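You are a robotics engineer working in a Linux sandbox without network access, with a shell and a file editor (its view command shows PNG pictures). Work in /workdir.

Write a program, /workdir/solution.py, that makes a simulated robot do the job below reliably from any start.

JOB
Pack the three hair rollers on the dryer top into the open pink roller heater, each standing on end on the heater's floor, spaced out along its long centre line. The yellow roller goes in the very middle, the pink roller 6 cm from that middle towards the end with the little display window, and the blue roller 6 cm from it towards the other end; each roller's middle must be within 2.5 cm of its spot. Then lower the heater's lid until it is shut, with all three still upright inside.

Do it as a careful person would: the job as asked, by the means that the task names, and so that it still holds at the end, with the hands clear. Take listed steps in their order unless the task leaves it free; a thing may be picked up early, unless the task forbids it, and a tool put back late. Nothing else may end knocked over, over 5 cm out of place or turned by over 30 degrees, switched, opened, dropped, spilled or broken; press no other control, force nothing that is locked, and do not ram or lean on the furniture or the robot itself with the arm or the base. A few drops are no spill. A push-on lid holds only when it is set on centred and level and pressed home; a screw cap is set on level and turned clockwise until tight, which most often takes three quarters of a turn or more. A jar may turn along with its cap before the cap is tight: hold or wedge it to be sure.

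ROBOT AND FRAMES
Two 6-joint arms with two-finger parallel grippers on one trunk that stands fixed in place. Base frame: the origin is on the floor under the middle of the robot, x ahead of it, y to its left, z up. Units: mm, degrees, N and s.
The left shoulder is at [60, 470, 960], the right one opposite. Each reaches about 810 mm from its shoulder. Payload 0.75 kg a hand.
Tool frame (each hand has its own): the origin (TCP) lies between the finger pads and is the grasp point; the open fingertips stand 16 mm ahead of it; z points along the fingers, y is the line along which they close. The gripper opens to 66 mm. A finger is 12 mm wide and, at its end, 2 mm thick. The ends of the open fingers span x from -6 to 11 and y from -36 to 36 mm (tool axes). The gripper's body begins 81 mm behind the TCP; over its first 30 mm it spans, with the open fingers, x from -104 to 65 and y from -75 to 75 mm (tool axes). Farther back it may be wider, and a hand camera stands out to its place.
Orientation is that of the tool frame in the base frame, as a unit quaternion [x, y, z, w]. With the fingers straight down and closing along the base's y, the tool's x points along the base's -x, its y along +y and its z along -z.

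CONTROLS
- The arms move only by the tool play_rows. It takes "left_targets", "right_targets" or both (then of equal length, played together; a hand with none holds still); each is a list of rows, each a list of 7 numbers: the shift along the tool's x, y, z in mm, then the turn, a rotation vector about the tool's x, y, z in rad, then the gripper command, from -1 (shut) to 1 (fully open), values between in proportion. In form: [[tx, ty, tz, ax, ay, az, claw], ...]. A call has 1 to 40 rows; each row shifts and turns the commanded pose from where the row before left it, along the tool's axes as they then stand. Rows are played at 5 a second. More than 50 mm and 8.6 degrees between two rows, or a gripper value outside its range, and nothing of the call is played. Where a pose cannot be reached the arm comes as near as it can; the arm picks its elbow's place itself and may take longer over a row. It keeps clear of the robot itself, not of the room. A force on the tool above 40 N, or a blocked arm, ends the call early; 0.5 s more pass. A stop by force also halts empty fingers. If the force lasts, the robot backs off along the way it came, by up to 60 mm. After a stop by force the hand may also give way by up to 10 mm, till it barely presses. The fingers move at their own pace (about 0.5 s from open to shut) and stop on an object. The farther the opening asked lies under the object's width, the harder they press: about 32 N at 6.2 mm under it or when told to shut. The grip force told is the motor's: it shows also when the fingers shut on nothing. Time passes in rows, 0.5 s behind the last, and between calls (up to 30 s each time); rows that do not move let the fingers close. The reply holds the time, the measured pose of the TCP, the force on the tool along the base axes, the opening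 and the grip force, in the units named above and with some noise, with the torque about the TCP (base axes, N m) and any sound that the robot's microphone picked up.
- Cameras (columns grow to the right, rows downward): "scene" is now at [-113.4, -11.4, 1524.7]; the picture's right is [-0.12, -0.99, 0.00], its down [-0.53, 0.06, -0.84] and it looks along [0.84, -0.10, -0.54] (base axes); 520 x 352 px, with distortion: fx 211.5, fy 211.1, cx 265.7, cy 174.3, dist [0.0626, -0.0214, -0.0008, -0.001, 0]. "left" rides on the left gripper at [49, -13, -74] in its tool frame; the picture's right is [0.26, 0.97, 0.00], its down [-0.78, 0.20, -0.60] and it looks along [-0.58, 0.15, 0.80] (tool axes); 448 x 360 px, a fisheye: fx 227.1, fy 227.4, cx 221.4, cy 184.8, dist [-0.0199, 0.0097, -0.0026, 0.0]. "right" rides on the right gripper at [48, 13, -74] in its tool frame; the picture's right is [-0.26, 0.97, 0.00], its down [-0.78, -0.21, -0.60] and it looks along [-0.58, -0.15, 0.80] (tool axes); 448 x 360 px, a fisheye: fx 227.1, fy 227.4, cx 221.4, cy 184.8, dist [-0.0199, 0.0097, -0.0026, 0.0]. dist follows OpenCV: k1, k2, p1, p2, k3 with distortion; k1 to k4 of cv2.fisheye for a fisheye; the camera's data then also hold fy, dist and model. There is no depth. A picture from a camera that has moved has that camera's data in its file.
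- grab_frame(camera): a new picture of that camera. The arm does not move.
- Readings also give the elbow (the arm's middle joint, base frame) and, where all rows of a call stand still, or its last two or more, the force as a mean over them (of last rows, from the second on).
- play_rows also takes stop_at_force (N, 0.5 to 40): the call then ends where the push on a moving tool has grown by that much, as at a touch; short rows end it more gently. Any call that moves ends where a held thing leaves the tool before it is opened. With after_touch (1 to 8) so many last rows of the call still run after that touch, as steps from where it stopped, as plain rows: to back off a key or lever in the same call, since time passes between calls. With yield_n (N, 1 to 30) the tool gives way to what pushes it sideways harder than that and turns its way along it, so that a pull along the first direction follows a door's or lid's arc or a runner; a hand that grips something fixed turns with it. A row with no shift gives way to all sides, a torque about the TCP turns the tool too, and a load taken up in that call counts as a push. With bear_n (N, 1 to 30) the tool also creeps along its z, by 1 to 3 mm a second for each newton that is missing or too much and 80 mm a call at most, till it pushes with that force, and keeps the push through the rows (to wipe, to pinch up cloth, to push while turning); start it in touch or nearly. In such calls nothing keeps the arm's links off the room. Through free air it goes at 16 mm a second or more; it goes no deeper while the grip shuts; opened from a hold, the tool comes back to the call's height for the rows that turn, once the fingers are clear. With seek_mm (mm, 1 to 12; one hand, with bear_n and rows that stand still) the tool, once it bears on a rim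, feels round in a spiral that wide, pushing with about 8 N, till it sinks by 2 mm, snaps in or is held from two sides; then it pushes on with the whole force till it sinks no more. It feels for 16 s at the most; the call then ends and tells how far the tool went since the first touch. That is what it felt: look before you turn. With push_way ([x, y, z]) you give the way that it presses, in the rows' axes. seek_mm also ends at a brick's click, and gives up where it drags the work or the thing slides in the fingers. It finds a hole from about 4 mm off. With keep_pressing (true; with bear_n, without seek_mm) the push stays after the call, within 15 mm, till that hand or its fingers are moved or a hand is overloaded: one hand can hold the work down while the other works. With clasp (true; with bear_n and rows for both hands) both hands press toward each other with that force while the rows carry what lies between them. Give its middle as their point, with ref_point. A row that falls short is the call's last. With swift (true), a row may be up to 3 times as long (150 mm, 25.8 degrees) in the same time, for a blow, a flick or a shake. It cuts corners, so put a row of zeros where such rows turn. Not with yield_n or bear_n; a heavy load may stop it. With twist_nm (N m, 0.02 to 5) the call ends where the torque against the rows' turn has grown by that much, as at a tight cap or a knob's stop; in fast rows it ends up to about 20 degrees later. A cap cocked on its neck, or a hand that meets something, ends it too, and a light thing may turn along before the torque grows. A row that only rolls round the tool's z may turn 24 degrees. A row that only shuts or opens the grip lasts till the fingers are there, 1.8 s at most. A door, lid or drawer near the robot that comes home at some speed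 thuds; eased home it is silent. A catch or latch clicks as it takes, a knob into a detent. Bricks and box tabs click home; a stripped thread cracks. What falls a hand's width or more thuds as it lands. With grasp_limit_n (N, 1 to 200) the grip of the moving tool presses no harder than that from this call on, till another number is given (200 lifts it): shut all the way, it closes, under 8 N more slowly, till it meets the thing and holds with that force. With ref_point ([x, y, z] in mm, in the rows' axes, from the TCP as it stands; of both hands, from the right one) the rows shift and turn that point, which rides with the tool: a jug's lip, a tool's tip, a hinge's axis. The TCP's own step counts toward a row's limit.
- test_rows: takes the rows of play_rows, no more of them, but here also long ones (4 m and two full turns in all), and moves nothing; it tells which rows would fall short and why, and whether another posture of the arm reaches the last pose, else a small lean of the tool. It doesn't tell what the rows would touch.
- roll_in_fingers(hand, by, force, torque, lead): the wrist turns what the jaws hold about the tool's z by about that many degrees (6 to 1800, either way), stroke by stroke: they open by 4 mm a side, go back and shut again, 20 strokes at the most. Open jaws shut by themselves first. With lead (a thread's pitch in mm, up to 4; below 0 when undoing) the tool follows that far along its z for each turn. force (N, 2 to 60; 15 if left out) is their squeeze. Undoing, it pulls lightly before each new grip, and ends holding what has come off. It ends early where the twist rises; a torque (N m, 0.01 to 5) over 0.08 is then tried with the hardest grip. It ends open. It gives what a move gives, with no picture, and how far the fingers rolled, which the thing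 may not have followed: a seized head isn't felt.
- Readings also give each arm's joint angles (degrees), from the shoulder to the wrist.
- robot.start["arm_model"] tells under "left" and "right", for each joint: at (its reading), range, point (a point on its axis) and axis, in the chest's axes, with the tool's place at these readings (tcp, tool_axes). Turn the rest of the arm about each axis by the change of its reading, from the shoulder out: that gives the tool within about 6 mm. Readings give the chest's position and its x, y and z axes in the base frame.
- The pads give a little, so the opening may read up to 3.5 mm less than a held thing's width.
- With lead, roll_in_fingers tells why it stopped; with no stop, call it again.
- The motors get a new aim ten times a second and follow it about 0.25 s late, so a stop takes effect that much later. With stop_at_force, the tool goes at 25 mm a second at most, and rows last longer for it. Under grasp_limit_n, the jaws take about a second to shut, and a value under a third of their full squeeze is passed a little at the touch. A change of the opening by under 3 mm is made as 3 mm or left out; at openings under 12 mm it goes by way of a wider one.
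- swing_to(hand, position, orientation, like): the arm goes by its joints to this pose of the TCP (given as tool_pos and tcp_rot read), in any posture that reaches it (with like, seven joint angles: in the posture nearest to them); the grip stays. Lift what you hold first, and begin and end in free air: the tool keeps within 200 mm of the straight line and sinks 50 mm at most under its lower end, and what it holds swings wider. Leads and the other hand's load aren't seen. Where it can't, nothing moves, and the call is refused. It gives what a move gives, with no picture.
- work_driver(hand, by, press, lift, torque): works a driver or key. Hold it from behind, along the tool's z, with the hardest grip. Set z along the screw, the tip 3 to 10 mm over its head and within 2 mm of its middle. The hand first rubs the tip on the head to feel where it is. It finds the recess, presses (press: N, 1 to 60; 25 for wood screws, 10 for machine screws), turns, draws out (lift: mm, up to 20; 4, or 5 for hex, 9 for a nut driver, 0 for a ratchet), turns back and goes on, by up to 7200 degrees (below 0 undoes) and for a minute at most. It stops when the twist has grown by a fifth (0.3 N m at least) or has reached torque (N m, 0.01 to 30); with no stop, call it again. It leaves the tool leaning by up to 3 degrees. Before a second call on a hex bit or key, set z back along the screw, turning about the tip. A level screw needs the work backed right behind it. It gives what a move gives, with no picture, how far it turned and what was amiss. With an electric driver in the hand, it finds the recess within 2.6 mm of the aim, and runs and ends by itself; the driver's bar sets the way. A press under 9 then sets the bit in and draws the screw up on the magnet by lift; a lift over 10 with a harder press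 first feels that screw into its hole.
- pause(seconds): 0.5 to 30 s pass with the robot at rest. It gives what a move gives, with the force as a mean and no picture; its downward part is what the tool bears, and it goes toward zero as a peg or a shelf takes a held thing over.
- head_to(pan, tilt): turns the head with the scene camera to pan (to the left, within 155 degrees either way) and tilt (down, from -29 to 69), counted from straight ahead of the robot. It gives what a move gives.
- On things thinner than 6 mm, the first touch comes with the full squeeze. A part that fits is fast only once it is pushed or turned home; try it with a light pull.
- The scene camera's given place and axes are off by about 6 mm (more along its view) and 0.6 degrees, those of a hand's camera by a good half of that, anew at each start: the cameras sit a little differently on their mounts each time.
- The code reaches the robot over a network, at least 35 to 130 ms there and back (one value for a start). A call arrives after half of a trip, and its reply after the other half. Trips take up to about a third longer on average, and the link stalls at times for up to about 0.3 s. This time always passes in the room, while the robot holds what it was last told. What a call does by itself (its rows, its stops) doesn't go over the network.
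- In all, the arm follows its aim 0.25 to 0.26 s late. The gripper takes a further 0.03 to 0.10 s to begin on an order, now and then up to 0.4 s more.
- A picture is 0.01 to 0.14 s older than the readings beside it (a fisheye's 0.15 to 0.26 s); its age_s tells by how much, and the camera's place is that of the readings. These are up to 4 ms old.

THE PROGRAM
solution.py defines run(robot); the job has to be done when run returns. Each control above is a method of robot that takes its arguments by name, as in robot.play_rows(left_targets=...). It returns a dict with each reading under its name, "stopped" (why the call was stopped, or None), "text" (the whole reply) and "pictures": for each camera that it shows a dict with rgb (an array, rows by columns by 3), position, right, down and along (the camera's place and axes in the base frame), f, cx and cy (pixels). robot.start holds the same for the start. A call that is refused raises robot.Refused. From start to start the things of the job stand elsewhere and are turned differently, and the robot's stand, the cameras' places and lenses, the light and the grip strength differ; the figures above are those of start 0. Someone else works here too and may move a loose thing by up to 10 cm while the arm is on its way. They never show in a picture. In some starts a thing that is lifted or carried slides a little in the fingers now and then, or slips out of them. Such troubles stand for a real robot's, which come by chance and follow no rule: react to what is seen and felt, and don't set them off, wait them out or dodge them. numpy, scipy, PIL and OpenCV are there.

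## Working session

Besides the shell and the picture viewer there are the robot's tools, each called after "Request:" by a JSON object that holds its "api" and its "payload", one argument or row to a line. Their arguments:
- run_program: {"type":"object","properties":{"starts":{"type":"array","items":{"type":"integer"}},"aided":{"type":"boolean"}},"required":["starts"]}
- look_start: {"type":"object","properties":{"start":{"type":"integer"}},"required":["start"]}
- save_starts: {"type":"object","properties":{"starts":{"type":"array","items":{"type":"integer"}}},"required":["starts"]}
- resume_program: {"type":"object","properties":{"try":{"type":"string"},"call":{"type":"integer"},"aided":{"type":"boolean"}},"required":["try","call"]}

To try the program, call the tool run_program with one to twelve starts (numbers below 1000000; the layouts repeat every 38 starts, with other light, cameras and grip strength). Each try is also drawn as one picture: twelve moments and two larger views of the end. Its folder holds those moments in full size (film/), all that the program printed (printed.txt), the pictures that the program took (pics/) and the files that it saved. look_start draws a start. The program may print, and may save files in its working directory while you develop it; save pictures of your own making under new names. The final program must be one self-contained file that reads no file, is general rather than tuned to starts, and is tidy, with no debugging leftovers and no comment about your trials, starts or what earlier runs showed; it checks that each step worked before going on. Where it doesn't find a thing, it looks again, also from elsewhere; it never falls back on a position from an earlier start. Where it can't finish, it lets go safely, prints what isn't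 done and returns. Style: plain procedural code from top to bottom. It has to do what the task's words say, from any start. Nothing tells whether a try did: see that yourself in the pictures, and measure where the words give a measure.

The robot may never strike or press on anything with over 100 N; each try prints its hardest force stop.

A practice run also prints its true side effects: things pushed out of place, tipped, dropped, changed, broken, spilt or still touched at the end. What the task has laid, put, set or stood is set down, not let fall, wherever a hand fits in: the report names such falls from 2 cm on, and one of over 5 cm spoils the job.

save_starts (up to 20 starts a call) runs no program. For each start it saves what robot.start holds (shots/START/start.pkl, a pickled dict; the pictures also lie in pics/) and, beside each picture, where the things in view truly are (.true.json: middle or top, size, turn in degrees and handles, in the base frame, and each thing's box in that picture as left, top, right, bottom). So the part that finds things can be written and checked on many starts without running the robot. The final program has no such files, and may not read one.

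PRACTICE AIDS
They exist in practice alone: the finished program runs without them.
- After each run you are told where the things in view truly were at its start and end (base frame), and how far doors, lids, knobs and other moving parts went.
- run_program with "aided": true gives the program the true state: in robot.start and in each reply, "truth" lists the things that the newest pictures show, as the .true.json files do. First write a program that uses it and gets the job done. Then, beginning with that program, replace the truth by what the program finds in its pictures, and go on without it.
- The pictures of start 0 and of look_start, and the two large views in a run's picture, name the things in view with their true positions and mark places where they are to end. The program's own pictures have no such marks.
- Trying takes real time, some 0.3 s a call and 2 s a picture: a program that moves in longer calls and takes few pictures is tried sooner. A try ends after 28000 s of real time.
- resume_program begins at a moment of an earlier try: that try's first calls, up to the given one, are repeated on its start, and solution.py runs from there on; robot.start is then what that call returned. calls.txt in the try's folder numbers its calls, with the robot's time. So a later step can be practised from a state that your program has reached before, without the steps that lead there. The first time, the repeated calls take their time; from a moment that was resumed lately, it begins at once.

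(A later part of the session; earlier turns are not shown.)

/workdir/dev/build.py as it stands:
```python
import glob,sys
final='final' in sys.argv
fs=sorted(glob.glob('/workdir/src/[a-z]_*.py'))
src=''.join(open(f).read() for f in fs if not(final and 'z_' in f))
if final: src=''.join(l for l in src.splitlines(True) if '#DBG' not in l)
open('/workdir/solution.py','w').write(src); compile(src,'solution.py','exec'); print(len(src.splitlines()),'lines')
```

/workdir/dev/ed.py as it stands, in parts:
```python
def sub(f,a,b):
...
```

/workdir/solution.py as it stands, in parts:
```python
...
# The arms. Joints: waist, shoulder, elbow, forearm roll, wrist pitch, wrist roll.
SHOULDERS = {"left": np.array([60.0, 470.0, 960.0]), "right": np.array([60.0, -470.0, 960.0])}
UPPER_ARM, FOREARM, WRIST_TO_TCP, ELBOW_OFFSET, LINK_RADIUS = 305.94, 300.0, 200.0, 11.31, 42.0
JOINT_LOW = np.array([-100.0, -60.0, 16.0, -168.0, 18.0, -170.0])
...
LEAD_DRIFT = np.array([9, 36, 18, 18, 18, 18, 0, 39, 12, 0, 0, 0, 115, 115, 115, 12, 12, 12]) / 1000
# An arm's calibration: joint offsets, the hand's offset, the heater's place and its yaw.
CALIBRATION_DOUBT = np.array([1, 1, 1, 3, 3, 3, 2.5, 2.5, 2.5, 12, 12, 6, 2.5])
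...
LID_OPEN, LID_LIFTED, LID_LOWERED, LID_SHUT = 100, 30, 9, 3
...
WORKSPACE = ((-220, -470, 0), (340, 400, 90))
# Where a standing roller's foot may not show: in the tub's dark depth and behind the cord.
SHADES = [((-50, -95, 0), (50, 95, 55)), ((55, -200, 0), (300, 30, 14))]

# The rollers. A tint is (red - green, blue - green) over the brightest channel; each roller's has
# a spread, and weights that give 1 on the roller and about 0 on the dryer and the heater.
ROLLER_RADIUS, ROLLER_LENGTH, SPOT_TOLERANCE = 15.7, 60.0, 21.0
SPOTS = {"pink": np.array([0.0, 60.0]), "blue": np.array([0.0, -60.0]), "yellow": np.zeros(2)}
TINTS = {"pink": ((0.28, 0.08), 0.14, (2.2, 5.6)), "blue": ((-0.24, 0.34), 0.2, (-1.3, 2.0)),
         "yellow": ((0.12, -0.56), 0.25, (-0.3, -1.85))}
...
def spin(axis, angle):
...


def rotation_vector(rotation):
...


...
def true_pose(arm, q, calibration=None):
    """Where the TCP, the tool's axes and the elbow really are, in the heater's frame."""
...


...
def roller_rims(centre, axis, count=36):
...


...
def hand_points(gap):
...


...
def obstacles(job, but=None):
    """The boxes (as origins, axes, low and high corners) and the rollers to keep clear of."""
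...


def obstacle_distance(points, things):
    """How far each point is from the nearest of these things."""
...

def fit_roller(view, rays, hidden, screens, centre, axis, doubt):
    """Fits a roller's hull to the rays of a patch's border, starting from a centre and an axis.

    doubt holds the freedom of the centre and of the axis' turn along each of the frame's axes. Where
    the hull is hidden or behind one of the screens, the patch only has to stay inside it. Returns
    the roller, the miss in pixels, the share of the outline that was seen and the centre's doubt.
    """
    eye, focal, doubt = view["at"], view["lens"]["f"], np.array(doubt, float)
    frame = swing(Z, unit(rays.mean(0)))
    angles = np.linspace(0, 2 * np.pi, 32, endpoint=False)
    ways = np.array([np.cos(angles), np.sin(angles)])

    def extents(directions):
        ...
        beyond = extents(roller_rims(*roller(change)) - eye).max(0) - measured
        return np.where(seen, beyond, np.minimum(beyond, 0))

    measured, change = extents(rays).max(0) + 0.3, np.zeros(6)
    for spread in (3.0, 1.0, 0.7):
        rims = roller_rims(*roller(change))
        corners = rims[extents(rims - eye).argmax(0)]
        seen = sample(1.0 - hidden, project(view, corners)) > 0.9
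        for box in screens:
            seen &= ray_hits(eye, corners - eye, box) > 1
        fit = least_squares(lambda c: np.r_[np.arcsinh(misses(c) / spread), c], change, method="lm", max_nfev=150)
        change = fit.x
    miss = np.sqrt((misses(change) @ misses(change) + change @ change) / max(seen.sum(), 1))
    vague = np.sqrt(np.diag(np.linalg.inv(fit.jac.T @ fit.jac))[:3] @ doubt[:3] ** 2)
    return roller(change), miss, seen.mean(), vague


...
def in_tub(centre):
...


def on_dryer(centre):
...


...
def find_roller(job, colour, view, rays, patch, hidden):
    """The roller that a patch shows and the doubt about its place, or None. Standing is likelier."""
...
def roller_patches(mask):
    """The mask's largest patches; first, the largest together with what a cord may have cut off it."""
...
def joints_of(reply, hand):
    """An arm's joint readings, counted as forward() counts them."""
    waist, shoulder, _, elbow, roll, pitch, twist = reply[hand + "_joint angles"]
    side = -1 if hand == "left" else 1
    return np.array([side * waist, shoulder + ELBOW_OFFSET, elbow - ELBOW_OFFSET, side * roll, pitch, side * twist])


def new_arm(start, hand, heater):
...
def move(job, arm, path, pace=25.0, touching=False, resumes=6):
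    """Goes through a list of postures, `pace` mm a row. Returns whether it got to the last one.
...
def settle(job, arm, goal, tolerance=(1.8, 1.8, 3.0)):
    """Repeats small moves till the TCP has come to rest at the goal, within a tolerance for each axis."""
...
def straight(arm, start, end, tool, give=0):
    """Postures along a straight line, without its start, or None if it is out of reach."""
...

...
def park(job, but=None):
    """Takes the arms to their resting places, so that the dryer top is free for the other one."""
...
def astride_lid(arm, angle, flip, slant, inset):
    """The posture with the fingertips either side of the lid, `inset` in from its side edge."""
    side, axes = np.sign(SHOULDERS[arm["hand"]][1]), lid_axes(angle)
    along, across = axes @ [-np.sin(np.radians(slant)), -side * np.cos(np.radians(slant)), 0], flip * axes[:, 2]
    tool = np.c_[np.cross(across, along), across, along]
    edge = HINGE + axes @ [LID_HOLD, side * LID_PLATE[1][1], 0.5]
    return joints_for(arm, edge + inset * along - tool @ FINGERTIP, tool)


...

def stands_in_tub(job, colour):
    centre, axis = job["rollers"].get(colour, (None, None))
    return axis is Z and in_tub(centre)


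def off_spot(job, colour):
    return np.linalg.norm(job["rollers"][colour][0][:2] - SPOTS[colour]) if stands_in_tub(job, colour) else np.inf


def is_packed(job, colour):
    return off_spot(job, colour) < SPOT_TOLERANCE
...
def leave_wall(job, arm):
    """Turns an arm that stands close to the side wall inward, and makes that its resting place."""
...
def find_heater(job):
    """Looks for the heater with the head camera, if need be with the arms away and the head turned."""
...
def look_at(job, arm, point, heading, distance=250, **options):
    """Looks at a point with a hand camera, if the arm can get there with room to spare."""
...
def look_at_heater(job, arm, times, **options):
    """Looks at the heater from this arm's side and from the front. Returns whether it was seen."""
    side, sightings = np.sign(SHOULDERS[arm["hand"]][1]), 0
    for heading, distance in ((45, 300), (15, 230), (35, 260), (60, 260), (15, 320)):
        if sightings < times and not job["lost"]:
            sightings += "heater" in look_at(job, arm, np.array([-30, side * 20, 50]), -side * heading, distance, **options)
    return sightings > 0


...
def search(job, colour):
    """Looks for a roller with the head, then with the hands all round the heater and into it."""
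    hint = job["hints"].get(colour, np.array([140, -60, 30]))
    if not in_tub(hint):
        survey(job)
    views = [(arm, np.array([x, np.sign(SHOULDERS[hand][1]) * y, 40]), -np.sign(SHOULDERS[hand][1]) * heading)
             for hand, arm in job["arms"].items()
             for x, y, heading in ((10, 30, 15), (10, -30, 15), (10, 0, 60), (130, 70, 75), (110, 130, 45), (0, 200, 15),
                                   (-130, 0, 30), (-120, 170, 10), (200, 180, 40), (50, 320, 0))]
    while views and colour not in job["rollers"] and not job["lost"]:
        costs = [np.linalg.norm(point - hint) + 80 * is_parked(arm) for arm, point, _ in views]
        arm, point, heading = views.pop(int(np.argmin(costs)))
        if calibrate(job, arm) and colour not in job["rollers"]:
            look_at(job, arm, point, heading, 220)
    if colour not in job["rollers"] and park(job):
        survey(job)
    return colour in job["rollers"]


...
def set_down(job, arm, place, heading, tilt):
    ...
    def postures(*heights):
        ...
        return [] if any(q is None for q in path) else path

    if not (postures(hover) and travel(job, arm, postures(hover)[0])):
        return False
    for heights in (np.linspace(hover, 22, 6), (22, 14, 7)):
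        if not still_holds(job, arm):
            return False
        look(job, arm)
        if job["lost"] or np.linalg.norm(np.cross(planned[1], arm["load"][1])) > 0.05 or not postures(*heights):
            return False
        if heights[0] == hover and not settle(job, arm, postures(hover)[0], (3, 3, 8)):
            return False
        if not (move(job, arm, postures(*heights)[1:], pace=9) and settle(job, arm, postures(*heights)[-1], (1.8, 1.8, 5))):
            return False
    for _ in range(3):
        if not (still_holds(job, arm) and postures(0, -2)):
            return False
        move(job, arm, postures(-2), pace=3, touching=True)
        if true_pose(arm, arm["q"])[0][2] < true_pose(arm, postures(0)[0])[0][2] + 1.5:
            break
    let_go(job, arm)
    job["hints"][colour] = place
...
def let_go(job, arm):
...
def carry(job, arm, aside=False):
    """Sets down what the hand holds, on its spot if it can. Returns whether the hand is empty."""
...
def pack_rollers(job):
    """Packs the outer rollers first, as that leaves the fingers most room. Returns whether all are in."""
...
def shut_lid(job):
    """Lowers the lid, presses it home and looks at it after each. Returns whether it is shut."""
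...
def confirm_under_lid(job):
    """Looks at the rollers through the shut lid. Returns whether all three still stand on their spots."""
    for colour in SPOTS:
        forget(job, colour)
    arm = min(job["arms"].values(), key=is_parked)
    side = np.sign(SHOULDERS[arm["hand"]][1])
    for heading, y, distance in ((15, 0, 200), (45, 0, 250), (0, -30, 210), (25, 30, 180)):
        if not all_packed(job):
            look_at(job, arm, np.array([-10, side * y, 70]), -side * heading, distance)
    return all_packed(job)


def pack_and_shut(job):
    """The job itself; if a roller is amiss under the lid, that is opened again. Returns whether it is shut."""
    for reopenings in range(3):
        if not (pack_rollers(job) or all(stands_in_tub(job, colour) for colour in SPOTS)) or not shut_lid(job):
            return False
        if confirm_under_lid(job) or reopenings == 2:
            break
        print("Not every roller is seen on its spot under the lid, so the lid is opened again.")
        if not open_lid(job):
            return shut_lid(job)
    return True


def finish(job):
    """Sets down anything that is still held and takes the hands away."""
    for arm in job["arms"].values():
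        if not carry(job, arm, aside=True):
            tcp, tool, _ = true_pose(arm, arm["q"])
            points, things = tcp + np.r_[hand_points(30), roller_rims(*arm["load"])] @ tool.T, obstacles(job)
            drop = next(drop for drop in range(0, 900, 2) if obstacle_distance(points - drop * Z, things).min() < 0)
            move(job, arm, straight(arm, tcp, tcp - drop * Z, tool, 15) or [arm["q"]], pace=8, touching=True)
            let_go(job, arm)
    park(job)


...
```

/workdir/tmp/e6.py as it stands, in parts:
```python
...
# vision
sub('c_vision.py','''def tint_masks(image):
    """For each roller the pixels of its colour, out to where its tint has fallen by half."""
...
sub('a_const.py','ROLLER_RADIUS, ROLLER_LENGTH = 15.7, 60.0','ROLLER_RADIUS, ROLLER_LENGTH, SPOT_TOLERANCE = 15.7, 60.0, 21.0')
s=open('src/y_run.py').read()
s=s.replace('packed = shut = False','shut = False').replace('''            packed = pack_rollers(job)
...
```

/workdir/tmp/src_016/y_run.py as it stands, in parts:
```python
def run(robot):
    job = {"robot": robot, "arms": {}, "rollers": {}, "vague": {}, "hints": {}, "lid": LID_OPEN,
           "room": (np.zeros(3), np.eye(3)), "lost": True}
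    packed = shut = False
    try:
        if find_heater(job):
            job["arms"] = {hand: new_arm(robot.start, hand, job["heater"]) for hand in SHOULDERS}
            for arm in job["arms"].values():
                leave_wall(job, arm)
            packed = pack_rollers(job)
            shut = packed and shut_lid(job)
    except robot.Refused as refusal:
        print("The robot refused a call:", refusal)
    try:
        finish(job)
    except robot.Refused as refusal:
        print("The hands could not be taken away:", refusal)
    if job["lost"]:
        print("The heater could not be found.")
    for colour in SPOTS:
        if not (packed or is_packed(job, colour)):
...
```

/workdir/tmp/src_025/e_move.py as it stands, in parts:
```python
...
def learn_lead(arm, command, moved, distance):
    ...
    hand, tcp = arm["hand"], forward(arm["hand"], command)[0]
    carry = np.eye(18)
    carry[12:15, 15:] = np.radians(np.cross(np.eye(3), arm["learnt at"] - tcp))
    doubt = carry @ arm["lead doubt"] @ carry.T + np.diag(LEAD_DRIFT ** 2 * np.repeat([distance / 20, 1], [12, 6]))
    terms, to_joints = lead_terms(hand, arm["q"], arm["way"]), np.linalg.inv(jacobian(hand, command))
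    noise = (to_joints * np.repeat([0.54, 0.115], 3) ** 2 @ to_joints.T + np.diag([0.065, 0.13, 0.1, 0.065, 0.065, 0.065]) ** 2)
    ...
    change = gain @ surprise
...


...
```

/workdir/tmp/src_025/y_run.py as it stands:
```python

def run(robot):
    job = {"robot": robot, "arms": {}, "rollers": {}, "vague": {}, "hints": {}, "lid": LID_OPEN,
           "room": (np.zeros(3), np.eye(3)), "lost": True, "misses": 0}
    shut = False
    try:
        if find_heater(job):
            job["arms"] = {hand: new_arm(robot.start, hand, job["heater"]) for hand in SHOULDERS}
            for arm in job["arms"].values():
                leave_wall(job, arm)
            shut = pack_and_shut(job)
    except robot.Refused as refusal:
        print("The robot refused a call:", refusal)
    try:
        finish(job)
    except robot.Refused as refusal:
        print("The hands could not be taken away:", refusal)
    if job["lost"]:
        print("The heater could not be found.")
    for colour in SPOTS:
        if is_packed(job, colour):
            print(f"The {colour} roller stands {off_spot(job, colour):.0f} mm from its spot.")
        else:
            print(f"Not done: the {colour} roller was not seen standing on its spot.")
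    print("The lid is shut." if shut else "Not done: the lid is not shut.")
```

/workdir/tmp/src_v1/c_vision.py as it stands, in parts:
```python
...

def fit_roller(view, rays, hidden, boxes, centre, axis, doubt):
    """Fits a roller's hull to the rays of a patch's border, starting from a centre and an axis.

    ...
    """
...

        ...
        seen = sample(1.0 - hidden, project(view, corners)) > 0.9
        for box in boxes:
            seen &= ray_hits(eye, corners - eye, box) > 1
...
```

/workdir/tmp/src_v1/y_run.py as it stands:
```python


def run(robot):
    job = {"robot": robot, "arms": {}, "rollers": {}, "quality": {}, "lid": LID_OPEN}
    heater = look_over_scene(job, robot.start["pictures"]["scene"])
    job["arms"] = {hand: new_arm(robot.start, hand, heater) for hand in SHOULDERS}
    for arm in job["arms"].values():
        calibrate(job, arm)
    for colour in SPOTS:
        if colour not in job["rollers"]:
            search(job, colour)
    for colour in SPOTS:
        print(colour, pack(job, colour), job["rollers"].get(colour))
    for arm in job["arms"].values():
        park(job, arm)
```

```bash
cd /workdir && cat tmp/a.txt tmp/b.txt
```

```text
[ 540. -110.  915.]
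  p (32,52):0 (29,62):0 (23,72):-0 (14,78):NONE (4,79):NONE (-6,79):-2 (-16,73):NONE (-23,64):NONE (-25,54):-2 (-24,43):-1 (-19,33):-2 (20,29):2 (28,37):1 (31,47):1
  b (32,-52):2 (29,-41):1 (23,-31):-1 (-16,-30):0 (-23,-39):2 (-25,-49):3 (-24,-60):-1 (-19,-70):NONE (-10,-77):-3 (0,-79):-3 (10,-79):-3 (20,-74):NONE (28,-66):-1 (31,-56):1
  y (31,0):2 (28,10):1 (22,20):-5 (-17,21):0 (-24,12):2 (-26,2):2 (-25,-8):2 (-20,-18):1 (19,-22):2 (27,-14):1 (30,-4):2
[490. -10. 915.]
  p (32,52):1 (29,62):-2 (23,72):-1 (14,78):NONE (4,79):NONE (-6,79):NONE (-16,73):-1 (-23,64):NONE (-25,54):1 (-24,43):1 (-19,33):-1 (20,29):1 (28,37):0 (31,47):1
  b (32,-52):2 (29,-41):1 (23,-31):0 (-16,-30):0 (-23,-39):2 (-25,-49):3 (-24,-60):-1 (-19,-70):NONE (-10,-77):-3 (0,-79):-3 (10,-79):-3 (20,-74):NONE (28,-66):NONE (31,-56):1
  y (31,0):1 (28,10):1 (22,20):1 (-17,21):NONE (-24,12):-2 (-26,2):-4 (-25,-8):-2 (-20,-18):-1 (19,-22):2 (27,-14):1 (30,-4):1
[490.  40. 915.]
  p (32,52):2 (29,62):1 (23,72):NONE (14,78):NONE (4,79):NONE (-6,79):NONE (-16,73):-1 (-23,64):NONE (-25,54):1 (-24,43):2 (-19,33):0 (20,29):-4 (28,37):1 (31,47):2
  b (32,-52):-3 (29,-41):-0 (23,-31):2 (-16,-30):NONE (-23,-39):-3 (-25,-49):-3 (-24,-60):-5 (-19,-70):NONE (-10,-77):-2 (0,-79):-8 (10,-79):NONE (20,-74):-4 (28,-66):-0 (31,-56):-3
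  y (31,0):2 (28,10):1 (22,20):2 (-17,21):-1 (-24,12):2 (-26,2):1 (-25,-8):-0 (-20,-18):-1 (19,-22):2 (27,-14):1 (30,-4):2
[ 490. -160.  915.]
  p (32,52):2 (29,62):1 (23,72):-0 (14,78):NONE (4,79):NONE (-6,79):-1 (-16,73):-3 (-23,64):NONE (-25,54):1 (-24,43):2 (-19,33):0 (20,29):2 (28,37):1 (31,47):2
  b (32,-52):2 (29,-41):1 (23,-31):1 (-16,-30):0 (-23,-39):2 (-25,-49):3 (-24,-60):-1 (-19,-70):NONE (-10,-77):-0 (0,-79):-3 (10,-79):-3 (20,-74):-2 (28,-66):-1 (31,-56):1
  y (31,0):2 (28,10):1 (22,20):1 (-17,21):0 (-24,12):2 (-26,2):2 (-25,-8):2 (-20,-18):1 (19,-22):2 (27,-14):1 (30,-4):2
```

```bash
cd /workdir && cat dev/ed.py && python3 - <<'EOF'
import sys; sys.path.insert(0,'dev')
from ed import sub
sub('a_const','''# Where a standing roller's foot may not show''','''# The part of the dryer top that the open lid hides from the head camera.
BEHIND_LID = np.array([140.0, -60.0, 30.0])
# Where a standing roller's foot may not show''')
sub('a_const','''# The rollers. A tint is (red - green, blue - green) over the brightest channel; each roller's has
# a spread, and weights that give 1 on the roller and about 0 on the dryer and the heater.
ROLLER_RADIUS, ROLLER_LENGTH, SPOT_TOLERANCE = 15.7, 60.0, 21.0
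SPOTS = {"pink": np.array([0.0, 60.0]), "blue": np.array([0.0, -60.0]), "yellow": np.zeros(2)}
''','''# The rollers and their spots. One that is near the job's limit or past it is set down again.
ROLLER_RADIUS, ROLLER_LENGTH = 15.7, 60.0
SPOTS = {"pink": np.array([0.0, 60.0]), "blue": np.array([0.0, -60.0]), "yellow": np.zeros(2)}
SPOT_TOLERANCE, SPOT_LIMIT = 21.0, 25.0
# A tint is (red - green, blue - green) over the brightest channel. Each roller's has a spread, and
# weights that give 1 on the roller and about 0 on the dryer and the heater.
''')
sub('g_steps','job["hints"].get(colour, np.array([140, -60, 30]))','job["hints"].get(colour, BEHIND_LID)')
sub('g_steps','''        if not (pack_rollers(job) or all(stands_in_tub(job, colour) for colour in SPOTS)) or not shut_lid(job):
            return False
        if confirm_under_lid(job) or reopenings == 2:
''','''        packed = pack_rollers(job)
        if any(off_spot(job, colour) > SPOT_LIMIT for colour in SPOTS) or not shut_lid(job):
            return False
        if confirm_under_lid(job) or not packed or reopenings == 2:
''')
sub('g_steps','''def stands_in_tub(job, colour):
    centre, axis = job["rollers"].get(colour, (None, None))
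    return axis is Z and in_tub(centre)


def off_spot(job, colour):
    return np.linalg.norm(job["rollers"][colour][0][:2] - SPOTS[colour]) if stands_in_tub(job, colour) else np.inf
''','''def off_spot(job, colour):
    """How far a roller stands from its spot; inf unless it was seen standing in the tub."""
    centre, axis = job["rollers"].get(colour, (None, None))
    return np.linalg.norm(centre[:2] - SPOTS[colour]) if axis is Z and in_tub(centre) else np.inf
''')
sub('g_steps','''def finish(job):
    """Sets down anything that is still held and takes the hands away."""
    for arm in job["arms"].values():
        if not carry(job, arm, aside=True):
            tcp, tool, _ = true_pose(arm, arm["q"])
            points, things = tcp + np.r_[hand_points(30), roller_rims(*arm["load"])] @ tool.T, obstacles(job)
            drop = next(drop for drop in range(0, 900, 2) if obstacle_distance(points - drop * Z, things).min() < 0)
            move(job, arm, straight(arm, tcp, tcp - drop * Z, tool, 15) or [arm["q"]], pace=8, touching=True)
            let_go(job, arm)
    park(job)
''','''def lay_down(job, arm):
    """Lowers the held roller on to whatever is under it and lets go there."""
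    tcp, tool, _ = true_pose(arm, arm["q"])
    points, things = tcp + np.r_[hand_points(30), roller_rims(*arm["load"])] @ tool.T, obstacles(job)
    for depth in range(0, 600, 2):
        if obstacle_distance(points - depth * Z, things).min() < 0:
            move(job, arm, straight(arm, tcp, tcp - depth * Z, tool, 15) or [arm["q"]], pace=8, touching=True)
            let_go(job, arm)
            return


def clear_hands(job):
    """Sets down anything that is still held and takes the hands away. Returns whether that worked."""
    for arm in job["arms"].values():
        if not carry(job, arm, aside=True):
            lay_down(job, arm)
    return park(job) and not any(arm["holds"] for arm in job["arms"].values())
''')
sub('c_vision','def fit_roller(view, rays, hidden, screens, centre, axis, doubt):','def fit_roller(view, rays, hidden, boxes, centre, axis, doubt):')
sub('c_vision','behind one of the screens,','behind one of the boxes,')
sub('c_vision','for box in screens:','for box in boxes:')
open('src/y_run.py','w').write('''

def run(robot):
    job = {"robot": robot, "arms": {}, "rollers": {}, "vague": {}, "hints": {}, "lid": LID_OPEN,
           "room": (np.zeros(3), np.eye(3)), "lost": True, "misses": 0}
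    shut = clear = False
    try:
        if find_heater(job):
            job["arms"] = {hand: new_arm(robot.start, hand, job["heater"]) for hand in SHOULDERS}
            for arm in job["arms"].values():
                leave_wall(job, arm)
            shut = pack_and_shut(job)
    except robot.Refused as refusal:
        print("The robot refused a call:", refusal)
    try:
        clear = clear_hands(job)
    except robot.Refused as refusal:
        print("The robot refused a call:", refusal)
    if job["lost"]:
        print("The heater could not be found.")
    for colour in SPOTS:
        if off_spot(job, colour) <= SPOT_LIMIT:
            print(f"The {colour} roller stands {off_spot(job, colour):.0f} mm from its spot.")
        else:
            print(f"Not done: the {colour} roller was not seen standing on its spot.")
    print("The lid is shut." if shut else "Not done: the lid is not shut.")
    if not clear:
        print("Not done: the hands are not clear.")
''')
EOF
python3 dev/build.py final; grep -n "stands_in_tub\|finish(" solution.py; awk 'length>120{print FILENAME":"FNR": "length}' solution.py; for f in src/[a-y]_*.py; do awk 'length>120 && !/#DBG/{print FILENAME":"FNR": "$0}' $f; done; python3 -m pyflakes solution.py 2>&1 | head
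```

```text
def sub(f,a,b):
    f='/workdir/src/'+f; s=open(f).read(); assert s.count(a)==1,(f,a,s.count(a)); open(f,'w').write(s.replace(a,b))
1568 lines
1184:def stands_in_tub(job, colour):
1190:    return np.linalg.norm(job["rollers"][colour][0][:2] - SPOTS[colour]) if stands_in_tub(job, colour) else np.inf
1523:        if not (pack_rollers(job) or all(stands_in_tub(job, colour) for colour in SPOTS)) or not shut_lid(job):
1533:def finish(job):
1558:        finish(job)
solution.py:591: 126
solution.py:619: 127
solution.py:817: 128
solution.py:853: 122
solution.py:891: 121
solution.py:1242: 124
solution.py:1260: 121
solution.py:1347: 124
solution.py:1447: 121
src/d_look.py:54:         fits = in_tub(centre) and obstacle_distance(roller_rims(centre, lie), walls).min() > -7 if floor else on_dryer(centre)
src/d_look.py:83:         fits = (find_roller(job, colour, view, rays, patch, hidden | others) for patch in roller_patches(masks[colour] & near))
src/e_move.py:41:     noise = (to_joints * np.repeat([0.54, 0.115], 3) ** 2 @ to_joints.T + np.diag([0.065, 0.13, 0.1, 0.065, 0.065, 0.065]) ** 2)
src/e_move.py:81:     return [np.r_[(next_tcp - tcp) @ tool @ cv2.Rodrigues(turn * part / parts)[0], turn] / parts for part in range(parts)]
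src/e_move.py:121:         miss = np.r_[spin(Z, arm["calibration"][12]) @ (wanted - tcp), np.degrees(rotation_vector(wanted_tool @ tool.T))]
src/g_steps.py:63:             sightings += "heater" in look_at(job, arm, np.array([-30, side * 20, 50]), -side * heading, distance, **options)
src/g_steps.py:81:              for x, y, heading in ((10, 30, 15), (10, -30, 15), (10, 0, 60), (130, 70, 75), (110, 130, 45), (0, 200, 15),
src/g_steps.py:170:         if not (move(job, arm, postures(*heights)[1:], pace=9) and settle(job, arm, postures(*heights)[-1], (1.8, 1.8, 5))):
src/g_steps.py:270:         if move(job, arm, arc[1:], pace=12) and settle(job, arm, arc[-1], (3, 3, 2)) and move(job, arm, leaving, pace=5):
python3.13: No module named pyflakesTraceback (most recent call last):
  File "<stdin>", line 3, in <module>
  File "/workdir/dev/ed.py", line 2, in sub
    f='/workdir/src/'+f; s=open(f).read(); assert s.count(a)==1,(f,a,s.count(a)); open(f,'w').write(s.replace(a,b))
                           ~~~~^^^
FileNotFoundError: [Errno 2] No such file or directory: '/workdir/src/a_const'
```

```bash
cd /workdir && python3 - <<'EOF'
import sys; sys.path.insert(0,'dev')
import ed
def sub(f,a,b): ed.sub(f+'.py',a,b)
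sub('a_const','''# Where a standing roller's foot may not show''','''# The part of the dryer top that the open lid hides from the head camera.
BEHIND_LID = np.array([140.0, -60.0, 30.0])
# Where a standing roller's foot may not show''')
sub('a_const','''# The rollers. A tint is (red - green, blue - green) over the brightest channel; each roller's has
# a spread, and weights that give 1 on the roller and about 0 on the dryer and the heater.
ROLLER_RADIUS, ROLLER_LENGTH, SPOT_TOLERANCE = 15.7, 60.0, 21.0
SPOTS = {"pink": np.array([0.0, 60.0]), "blue": np.array([0.0, -60.0]), "yellow": np.zeros(2)}
''','''# The rollers and their spots. One that is near the job's limit or past it is set down again.
ROLLER_RADIUS, ROLLER_LENGTH = 15.7, 60.0
SPOTS = {"pink": np.array([0.0, 60.0]), "blue": np.array([0.0, -60.0]), "yellow": np.zeros(2)}
SPOT_TOLERANCE, SPOT_LIMIT = 21.0, 25.0
# A tint is (red - green, blue - green) over the brightest channel. Each roller's has a spread, and
# weights that give 1 on the roller and about 0 on the dryer and the heater.
''')
sub('g_steps','job["hints"].get(colour, np.array([140, -60, 30]))','job["hints"].get(colour, BEHIND_LID)')
sub('g_steps','''        if not (pack_rollers(job) or all(stands_in_tub(job, colour) for colour in SPOTS)) or not shut_lid(job):
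            return False
        if confirm_under_lid(job) or reopenings == 2:
''','''        packed = pack_rollers(job)
        if any(off_spot(job, colour) > SPOT_LIMIT for colour in SPOTS) or not shut_lid(job):
            return False
        if confirm_under_lid(job) or not packed or reopenings == 2:
''')
sub('g_steps','''def stands_in_tub(job, colour):
    centre, axis = job["rollers"].get(colour, (None, None))
    return axis is Z and in_tub(centre)


def off_spot(job, colour):
    return np.linalg.norm(job["rollers"][colour][0][:2] - SPOTS[colour]) if stands_in_tub(job, colour) else np.inf
''','''def off_spot(job, colour):
    """How far a roller stands from its spot; inf unless it was seen standing in the tub."""
    centre, axis = job["rollers"].get(colour, (None, None))
    return np.linalg.norm(centre[:2] - SPOTS[colour]) if axis is Z and in_tub(centre) else np.inf
''')
sub('g_steps','''def finish(job):
    """Sets down anything that is still held and takes the hands away."""
    for arm in job["arms"].values():
        if not carry(job, arm, aside=True):
            tcp, tool, _ = true_pose(arm, arm["q"])
            points, things = tcp + np.r_[hand_points(30), roller_rims(*arm["load"])] @ tool.T, obstacles(job)
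            drop = next(drop for drop in range(0, 900, 2) if obstacle_distance(points - drop * Z, things).min() < 0)
            move(job, arm, straight(arm, tcp, tcp - drop * Z, tool, 15) or [arm["q"]], pace=8, touching=True)
            let_go(job, arm)
    park(job)
''','''def lay_down(job, arm):
    """Lowers the held roller on to whatever is under it and lets go there."""
    tcp, tool, _ = true_pose(arm, arm["q"])
    points, things = tcp + np.r_[hand_points(30), roller_rims(*arm["load"])] @ tool.T, obstacles(job)
    for depth in range(0, 600, 2):
        if obstacle_distance(points - depth * Z, things).min() < 0:
            move(job, arm, straight(arm, tcp, tcp - depth * Z, tool, 15) or [arm["q"]], pace=8, touching=True)
            let_go(job, arm)
            return


def clear_hands(job):
    """Sets down anything that is still held and takes the hands away. Returns whether that worked."""
    for arm in job["arms"].values():
        if not carry(job, arm, aside=True):
            lay_down(job, arm)
    return park(job) and not any(arm["holds"] for arm in job["arms"].values())
''')
sub('c_vision','def fit_roller(view, rays, hidden, screens, centre, axis, doubt):','def fit_roller(view, rays, hidden, boxes, centre, axis, doubt):')
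sub('c_vision','behind one of the screens,','behind one of the boxes,')
sub('c_vision','for box in screens:','for box in boxes:')
open('src/y_run.py','w').write('''

def run(robot):
    job = {"robot": robot, "arms": {}, "rollers": {}, "vague": {}, "hints": {}, "lid": LID_OPEN,
           "room": (np.zeros(3), np.eye(3)), "lost": True, "misses": 0}
    shut = clear = False
    try:
        if find_heater(job):
            job["arms"] = {hand: new_arm(robot.start, hand, job["heater"]) for hand in SHOULDERS}
            for arm in job["arms"].values():
                leave_wall(job, arm)
            shut = pack_and_shut(job)
    except robot.Refused as refusal:
        print("The robot refused a call:", refusal)
    try:
        clear = clear_hands(job)
    except robot.Refused as refusal:
        print("The robot refused a call:", refusal)
    if job["lost"]:
        print("The heater could not be found.")
    for colour in SPOTS:
        if off_spot(job, colour) <= SPOT_LIMIT:
            print(f"The {colour} roller stands {off_spot(job, colour):.0f} mm from its spot.")
        else:
            print(f"Not done: the {colour} roller was not seen standing on its spot.")
    print("The lid is shut." if shut else "Not done: the lid is not shut.")
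    if not clear:
        print("Not done: the hands are not clear.")
''')
# long lines
sub('d_look','''        fits = in_tub(centre) and obstacle_distance(roller_rims(centre, lie), walls).min() > -7 if floor else on_dryer(centre)
''','''        if floor:
            fits = in_tub(centre) and obstacle_distance(roller_rims(centre, lie), walls).min() > -7
        else:
            fits = on_dryer(centre)
''')
sub('d_look','''        fits = (find_roller(job, colour, view, rays, patch, hidden | others) for patch in roller_patches(masks[colour] & near))
''','''        fits = (find_roller(job, colour, view, rays, patch, hidden | others)
                for patch in roller_patches(masks[colour] & near))
''')
sub('e_move','''    noise = (to_joints * np.repeat([0.54, 0.115], 3) ** 2 @ to_joints.T + np.diag([0.065, 0.13, 0.1, 0.065, 0.065, 0.065]) ** 2)
''','''    noise = to_joints * POSE_NOISE ** 2 @ to_joints.T + np.diag(JOINT_NOISE ** 2)
''')
sub('a_const','''# An arm's calibration:''','''POSE_NOISE, JOINT_NOISE = np.repeat([0.54, 0.115], 3), np.array([0.065, 0.13, 0.1, 0.065, 0.065, 0.065])
# An arm's calibration:''')
sub('e_move','''    return [np.r_[(next_tcp - tcp) @ tool @ cv2.Rodrigues(turn * part / parts)[0], turn] / parts for part in range(parts)]
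''','''    return [np.r_[(next_tcp - tcp) @ tool @ cv2.Rodrigues(turn * part / parts)[0], turn] / parts
            for part in range(parts)]
''')
sub('e_move','''        miss = np.r_[spin(Z, arm["calibration"][12]) @ (wanted - tcp), np.degrees(rotation_vector(wanted_tool @ tool.T))]
''','''        miss = np.r_[spin(Z, arm["calibration"][12]) @ (wanted - tcp),
                     np.degrees(rotation_vector(wanted_tool @ tool.T))]
''')
sub('g_steps','''    side, sightings = np.sign(SHOULDERS[arm["hand"]][1]), 0
''','''    side = np.sign(SHOULDERS[arm["hand"]][1])
    point, sightings = np.array([-30, side * 20, 50]), 0
''')
sub('g_steps','look_at(job, arm, np.array([-30, side * 20, 50]), -side * heading, distance, **options)','look_at(job, arm, point, -side * heading, distance, **options)')
sub('g_steps','''             for x, y, heading in ((10, 30, 15), (10, -30, 15), (10, 0, 60), (130, 70, 75), (110, 130, 45), (0, 200, 15),
                                   (-130, 0, 30), (-120, 170, 10), (200, 180, 40), (50, 320, 0))]
''','''             for x, y, heading in ((10, 30, 15), (10, -30, 15), (10, 0, 60), (130, 70, 75), (110, 130, 45),
                                   (0, 200, 15), (-130, 0, 30), (-120, 170, 10), (200, 180, 40), (50, 320, 0))]
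''')
sub('g_steps','''        if job["lost"] or np.linalg.norm(np.cross(planned[1], arm["load"][1])) > 0.05 or not postures(*heights):
            return False
        if heights[0] == hover and not settle(job, arm, postures(hover)[0], (3, 3, 8)):
            return False
        if not (move(job, arm, postures(*heights)[1:], pace=9) and settle(job, arm, postures(*heights)[-1], (1.8, 1.8, 5))):
''','''        path = postures(*heights)
        if job["lost"] or np.linalg.norm(np.cross(planned[1], arm["load"][1])) > 0.05 or not path:
            return False
        if heights[0] == hover and not settle(job, arm, path[0], (3, 3, 8)):
            return False
        if not (move(job, arm, path[1:], pace=9) and settle(job, arm, path[-1], (1.8, 1.8, 5))):
''')
sub('g_steps','''        if move(job, arm, arc[1:], pace=12) and settle(job, arm, arc[-1], (3, 3, 2)) and move(job, arm, leaving, pace=5):
''','''        led = move(job, arm, arc[1:], pace=12) and settle(job, arm, arc[-1], (3, 3, 2))
        if led and move(job, arm, leaving, pace=5):
''')
import re
for f in ('f_plan','g_steps'):
    s=open(f'src/{f}.py').read()
    s=s.replace('np.sign(SHOULDERS[arm["hand"]][1])','SIDES[arm["hand"]]').replace('np.sign(SHOULDERS[hand][1])','SIDES[hand]')
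    open(f'src/{f}.py','w').write(s)
sub('a_const','''SHOULDERS = {"left": np.array([60.0, 470.0, 960.0]), "right": np.array([60.0, -470.0, 960.0])}
''','''SIDES = {"left": 1, "right": -1}
SHOULDERS = {hand: np.array([60.0, side * 470.0, 960.0]) for hand, side in SIDES.items()}
''')
sub('e_move','''    side = -1 if hand == "left" else 1
    return np.array([side * waist, shoulder + ELBOW_OFFSET, elbow - ELBOW_OFFSET, side * roll, pitch, side * twist])
''','''    sign = -SIDES[hand]
    return np.array([sign * waist, shoulder + ELBOW_OFFSET, elbow - ELBOW_OFFSET, sign * roll, pitch, sign * twist])
''')
EOF
python3 dev/build.py final; grep -n "stands_in_tub\|finish(\|SHOULDERS\[" solution.py; awk 'length>120{print FILENAME":"FNR": "length}' solution.py
cat > dev/lint.py <<'EOF'
import ast,builtins,collections
src=open('/workdir/solution.py').read(); tree=ast.parse(src)
loads=collections.Counter(n.id for n in ast.walk(tree) if isinstance(n,ast.Name) and isinstance(n.ctx,ast.Load))
top=set()
for n in tree.body:
    if isinstance(n,ast.FunctionDef): top.add(n.name)
    elif isinstance(n,(ast.Import,ast.ImportFrom)): top|={a.asname or a.name for a in n.names}
    elif isinstance(n,ast.Assign): top|={m.id for t in n.targets for m in ast.walk(t) if isinstance(m,ast.Name)}
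print('unused top',[t for t in top if not loads[t]])
for f in tree.body:
    if isinstance(f,ast.FunctionDef):
        st={n.id for n in ast.walk(f) if isinstance(n,ast.Name) and isinstance(n.ctx,ast.Store)}|{a.arg for a in ast.walk(f) if isinstance(a,ast.arg)}|{n.name for n in ast.walk(f) if isinstance(n,(ast.FunctionDef,ast.ExceptHandler)) and n is not f}
        ld={n.id for n in ast.walk(f) if isinstance(n,ast.Name) and isinstance(n.ctx,ast.Load)}
        a,b,c=st-ld-{'_'},ld-st-top-set(dir(builtins)),st&top
        if a or b or c: print(f.name,'unused',a,'undefined',b,'shadows',c)
EOF
python3 dev/lint.py
```

```text
1590 lines
120:    elbow = SHOULDERS[hand] + UPPER_ARM * upper[:, 2]
132:    wrist = tcp - WRIST_TO_TCP * tool[:, 2] - SHOULDERS[hand]
156:    outward = unit(np.cross(tool[:, 2], tcp - SHOULDERS[arm["hand"]]))
816:    stretch = (np.hypot(*(tcp - 100 * tool[:, 2] - SHOULDERS[hand])[:2]) / 550 - 1) * np.eye(6)[1]
unused top ['run']
learn_lead unused set() undefined set() shadows {'carry'}
```

```bash
cd /workdir && python3 - <<'EOF'
import sys; sys.path.insert(0,'dev')
import ed
ed.sub('e_move.py','''    carry = np.eye(18)
    carry[12:15, 15:] = np.radians(np.cross(np.eye(3), arm["learnt at"] - tcp))
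    doubt = carry @ arm["lead doubt"] @ carry.T + np.diag(LEAD_DRIFT ** 2 * np.repeat([distance / 20, 1], [12, 6]))
''','''    onward = np.eye(18)
    onward[12:15, 15:] = np.radians(np.cross(np.eye(3), arm["learnt at"] - tcp))
    doubt = onward @ arm["lead doubt"] @ onward.T + np.diag(LEAD_DRIFT ** 2 * np.repeat([distance / 20, 1], [12, 6]))
''')
EOF
python3 dev/build.py final; python3 dev/lint.py; awk 'length>120' solution.py; grep -n "note(\|dump(\|DBG\|open(\|truth\|draw(" solution.py; grep -n "#" solution.py | cut -c1-130
```

```text
1590 lines
unused top ['run']
17:# The arms. Joints: waist, shoulder, elbow, forearm roll, wrist pitch, wrist roll.
24:# How far a joint's command leads its reading: six sags, then six frictions. Their doubt and their
25:# drift go on with six numbers for the shift and turn of the commanded pose itself.
30:# An arm's calibration: joint offsets, the hand's offset, the heater's place and its yaw.
34:# Sections of a finger: z, lowest x, highest x and thickness, in the tool's axes.
40:# The heater. The lid's parts are in its own axes: out from the hinge, along the hinge, upward.
51:# Boxes that the arms keep out of: the tub's four walls, its floor and the ledge with its button;
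56:# the dryer, its panel, the side wall, the cabinets, the lip balm and the cord.
62:# The part of the dryer top that the open lid hides from the head camera.
64:# Where a standing roller's foot may not show: in the tub's dark depth and behind the cord.
67:# The rollers and their spots. One that is near the job's limit or past it is set down again.
71:# A tint is (red - green, blue - green) over the brightest channel. Each roller's has a spread, and
72:# weights that give 1 on the roller and about 0 on the dryer and the heater.
75:# A roller is held with this point of the pads on its axis, a little under its top. Only a hand that
76:# leans little fits into the tub; one that leans more grips deeper, and is followed by a regrasp.
81:# Openings for coming in on a roller, each with the most that its room can count for.
83:# The lid is led by fingers astride its side edge, this far out from the hinge and in from the edge.
87:# ---------------------------------------------------------------- geometry and kinematics
242:# ---------------------------------------------------------------- pictures
546:# ---------------------------------------------------------------- finding things
789:# ---------------------------------------------------------------- moving
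978:# ---------------------------------------------------------------- choosing grasps and places
1194:# ---------------------------------------------------------------- the steps of the job
```

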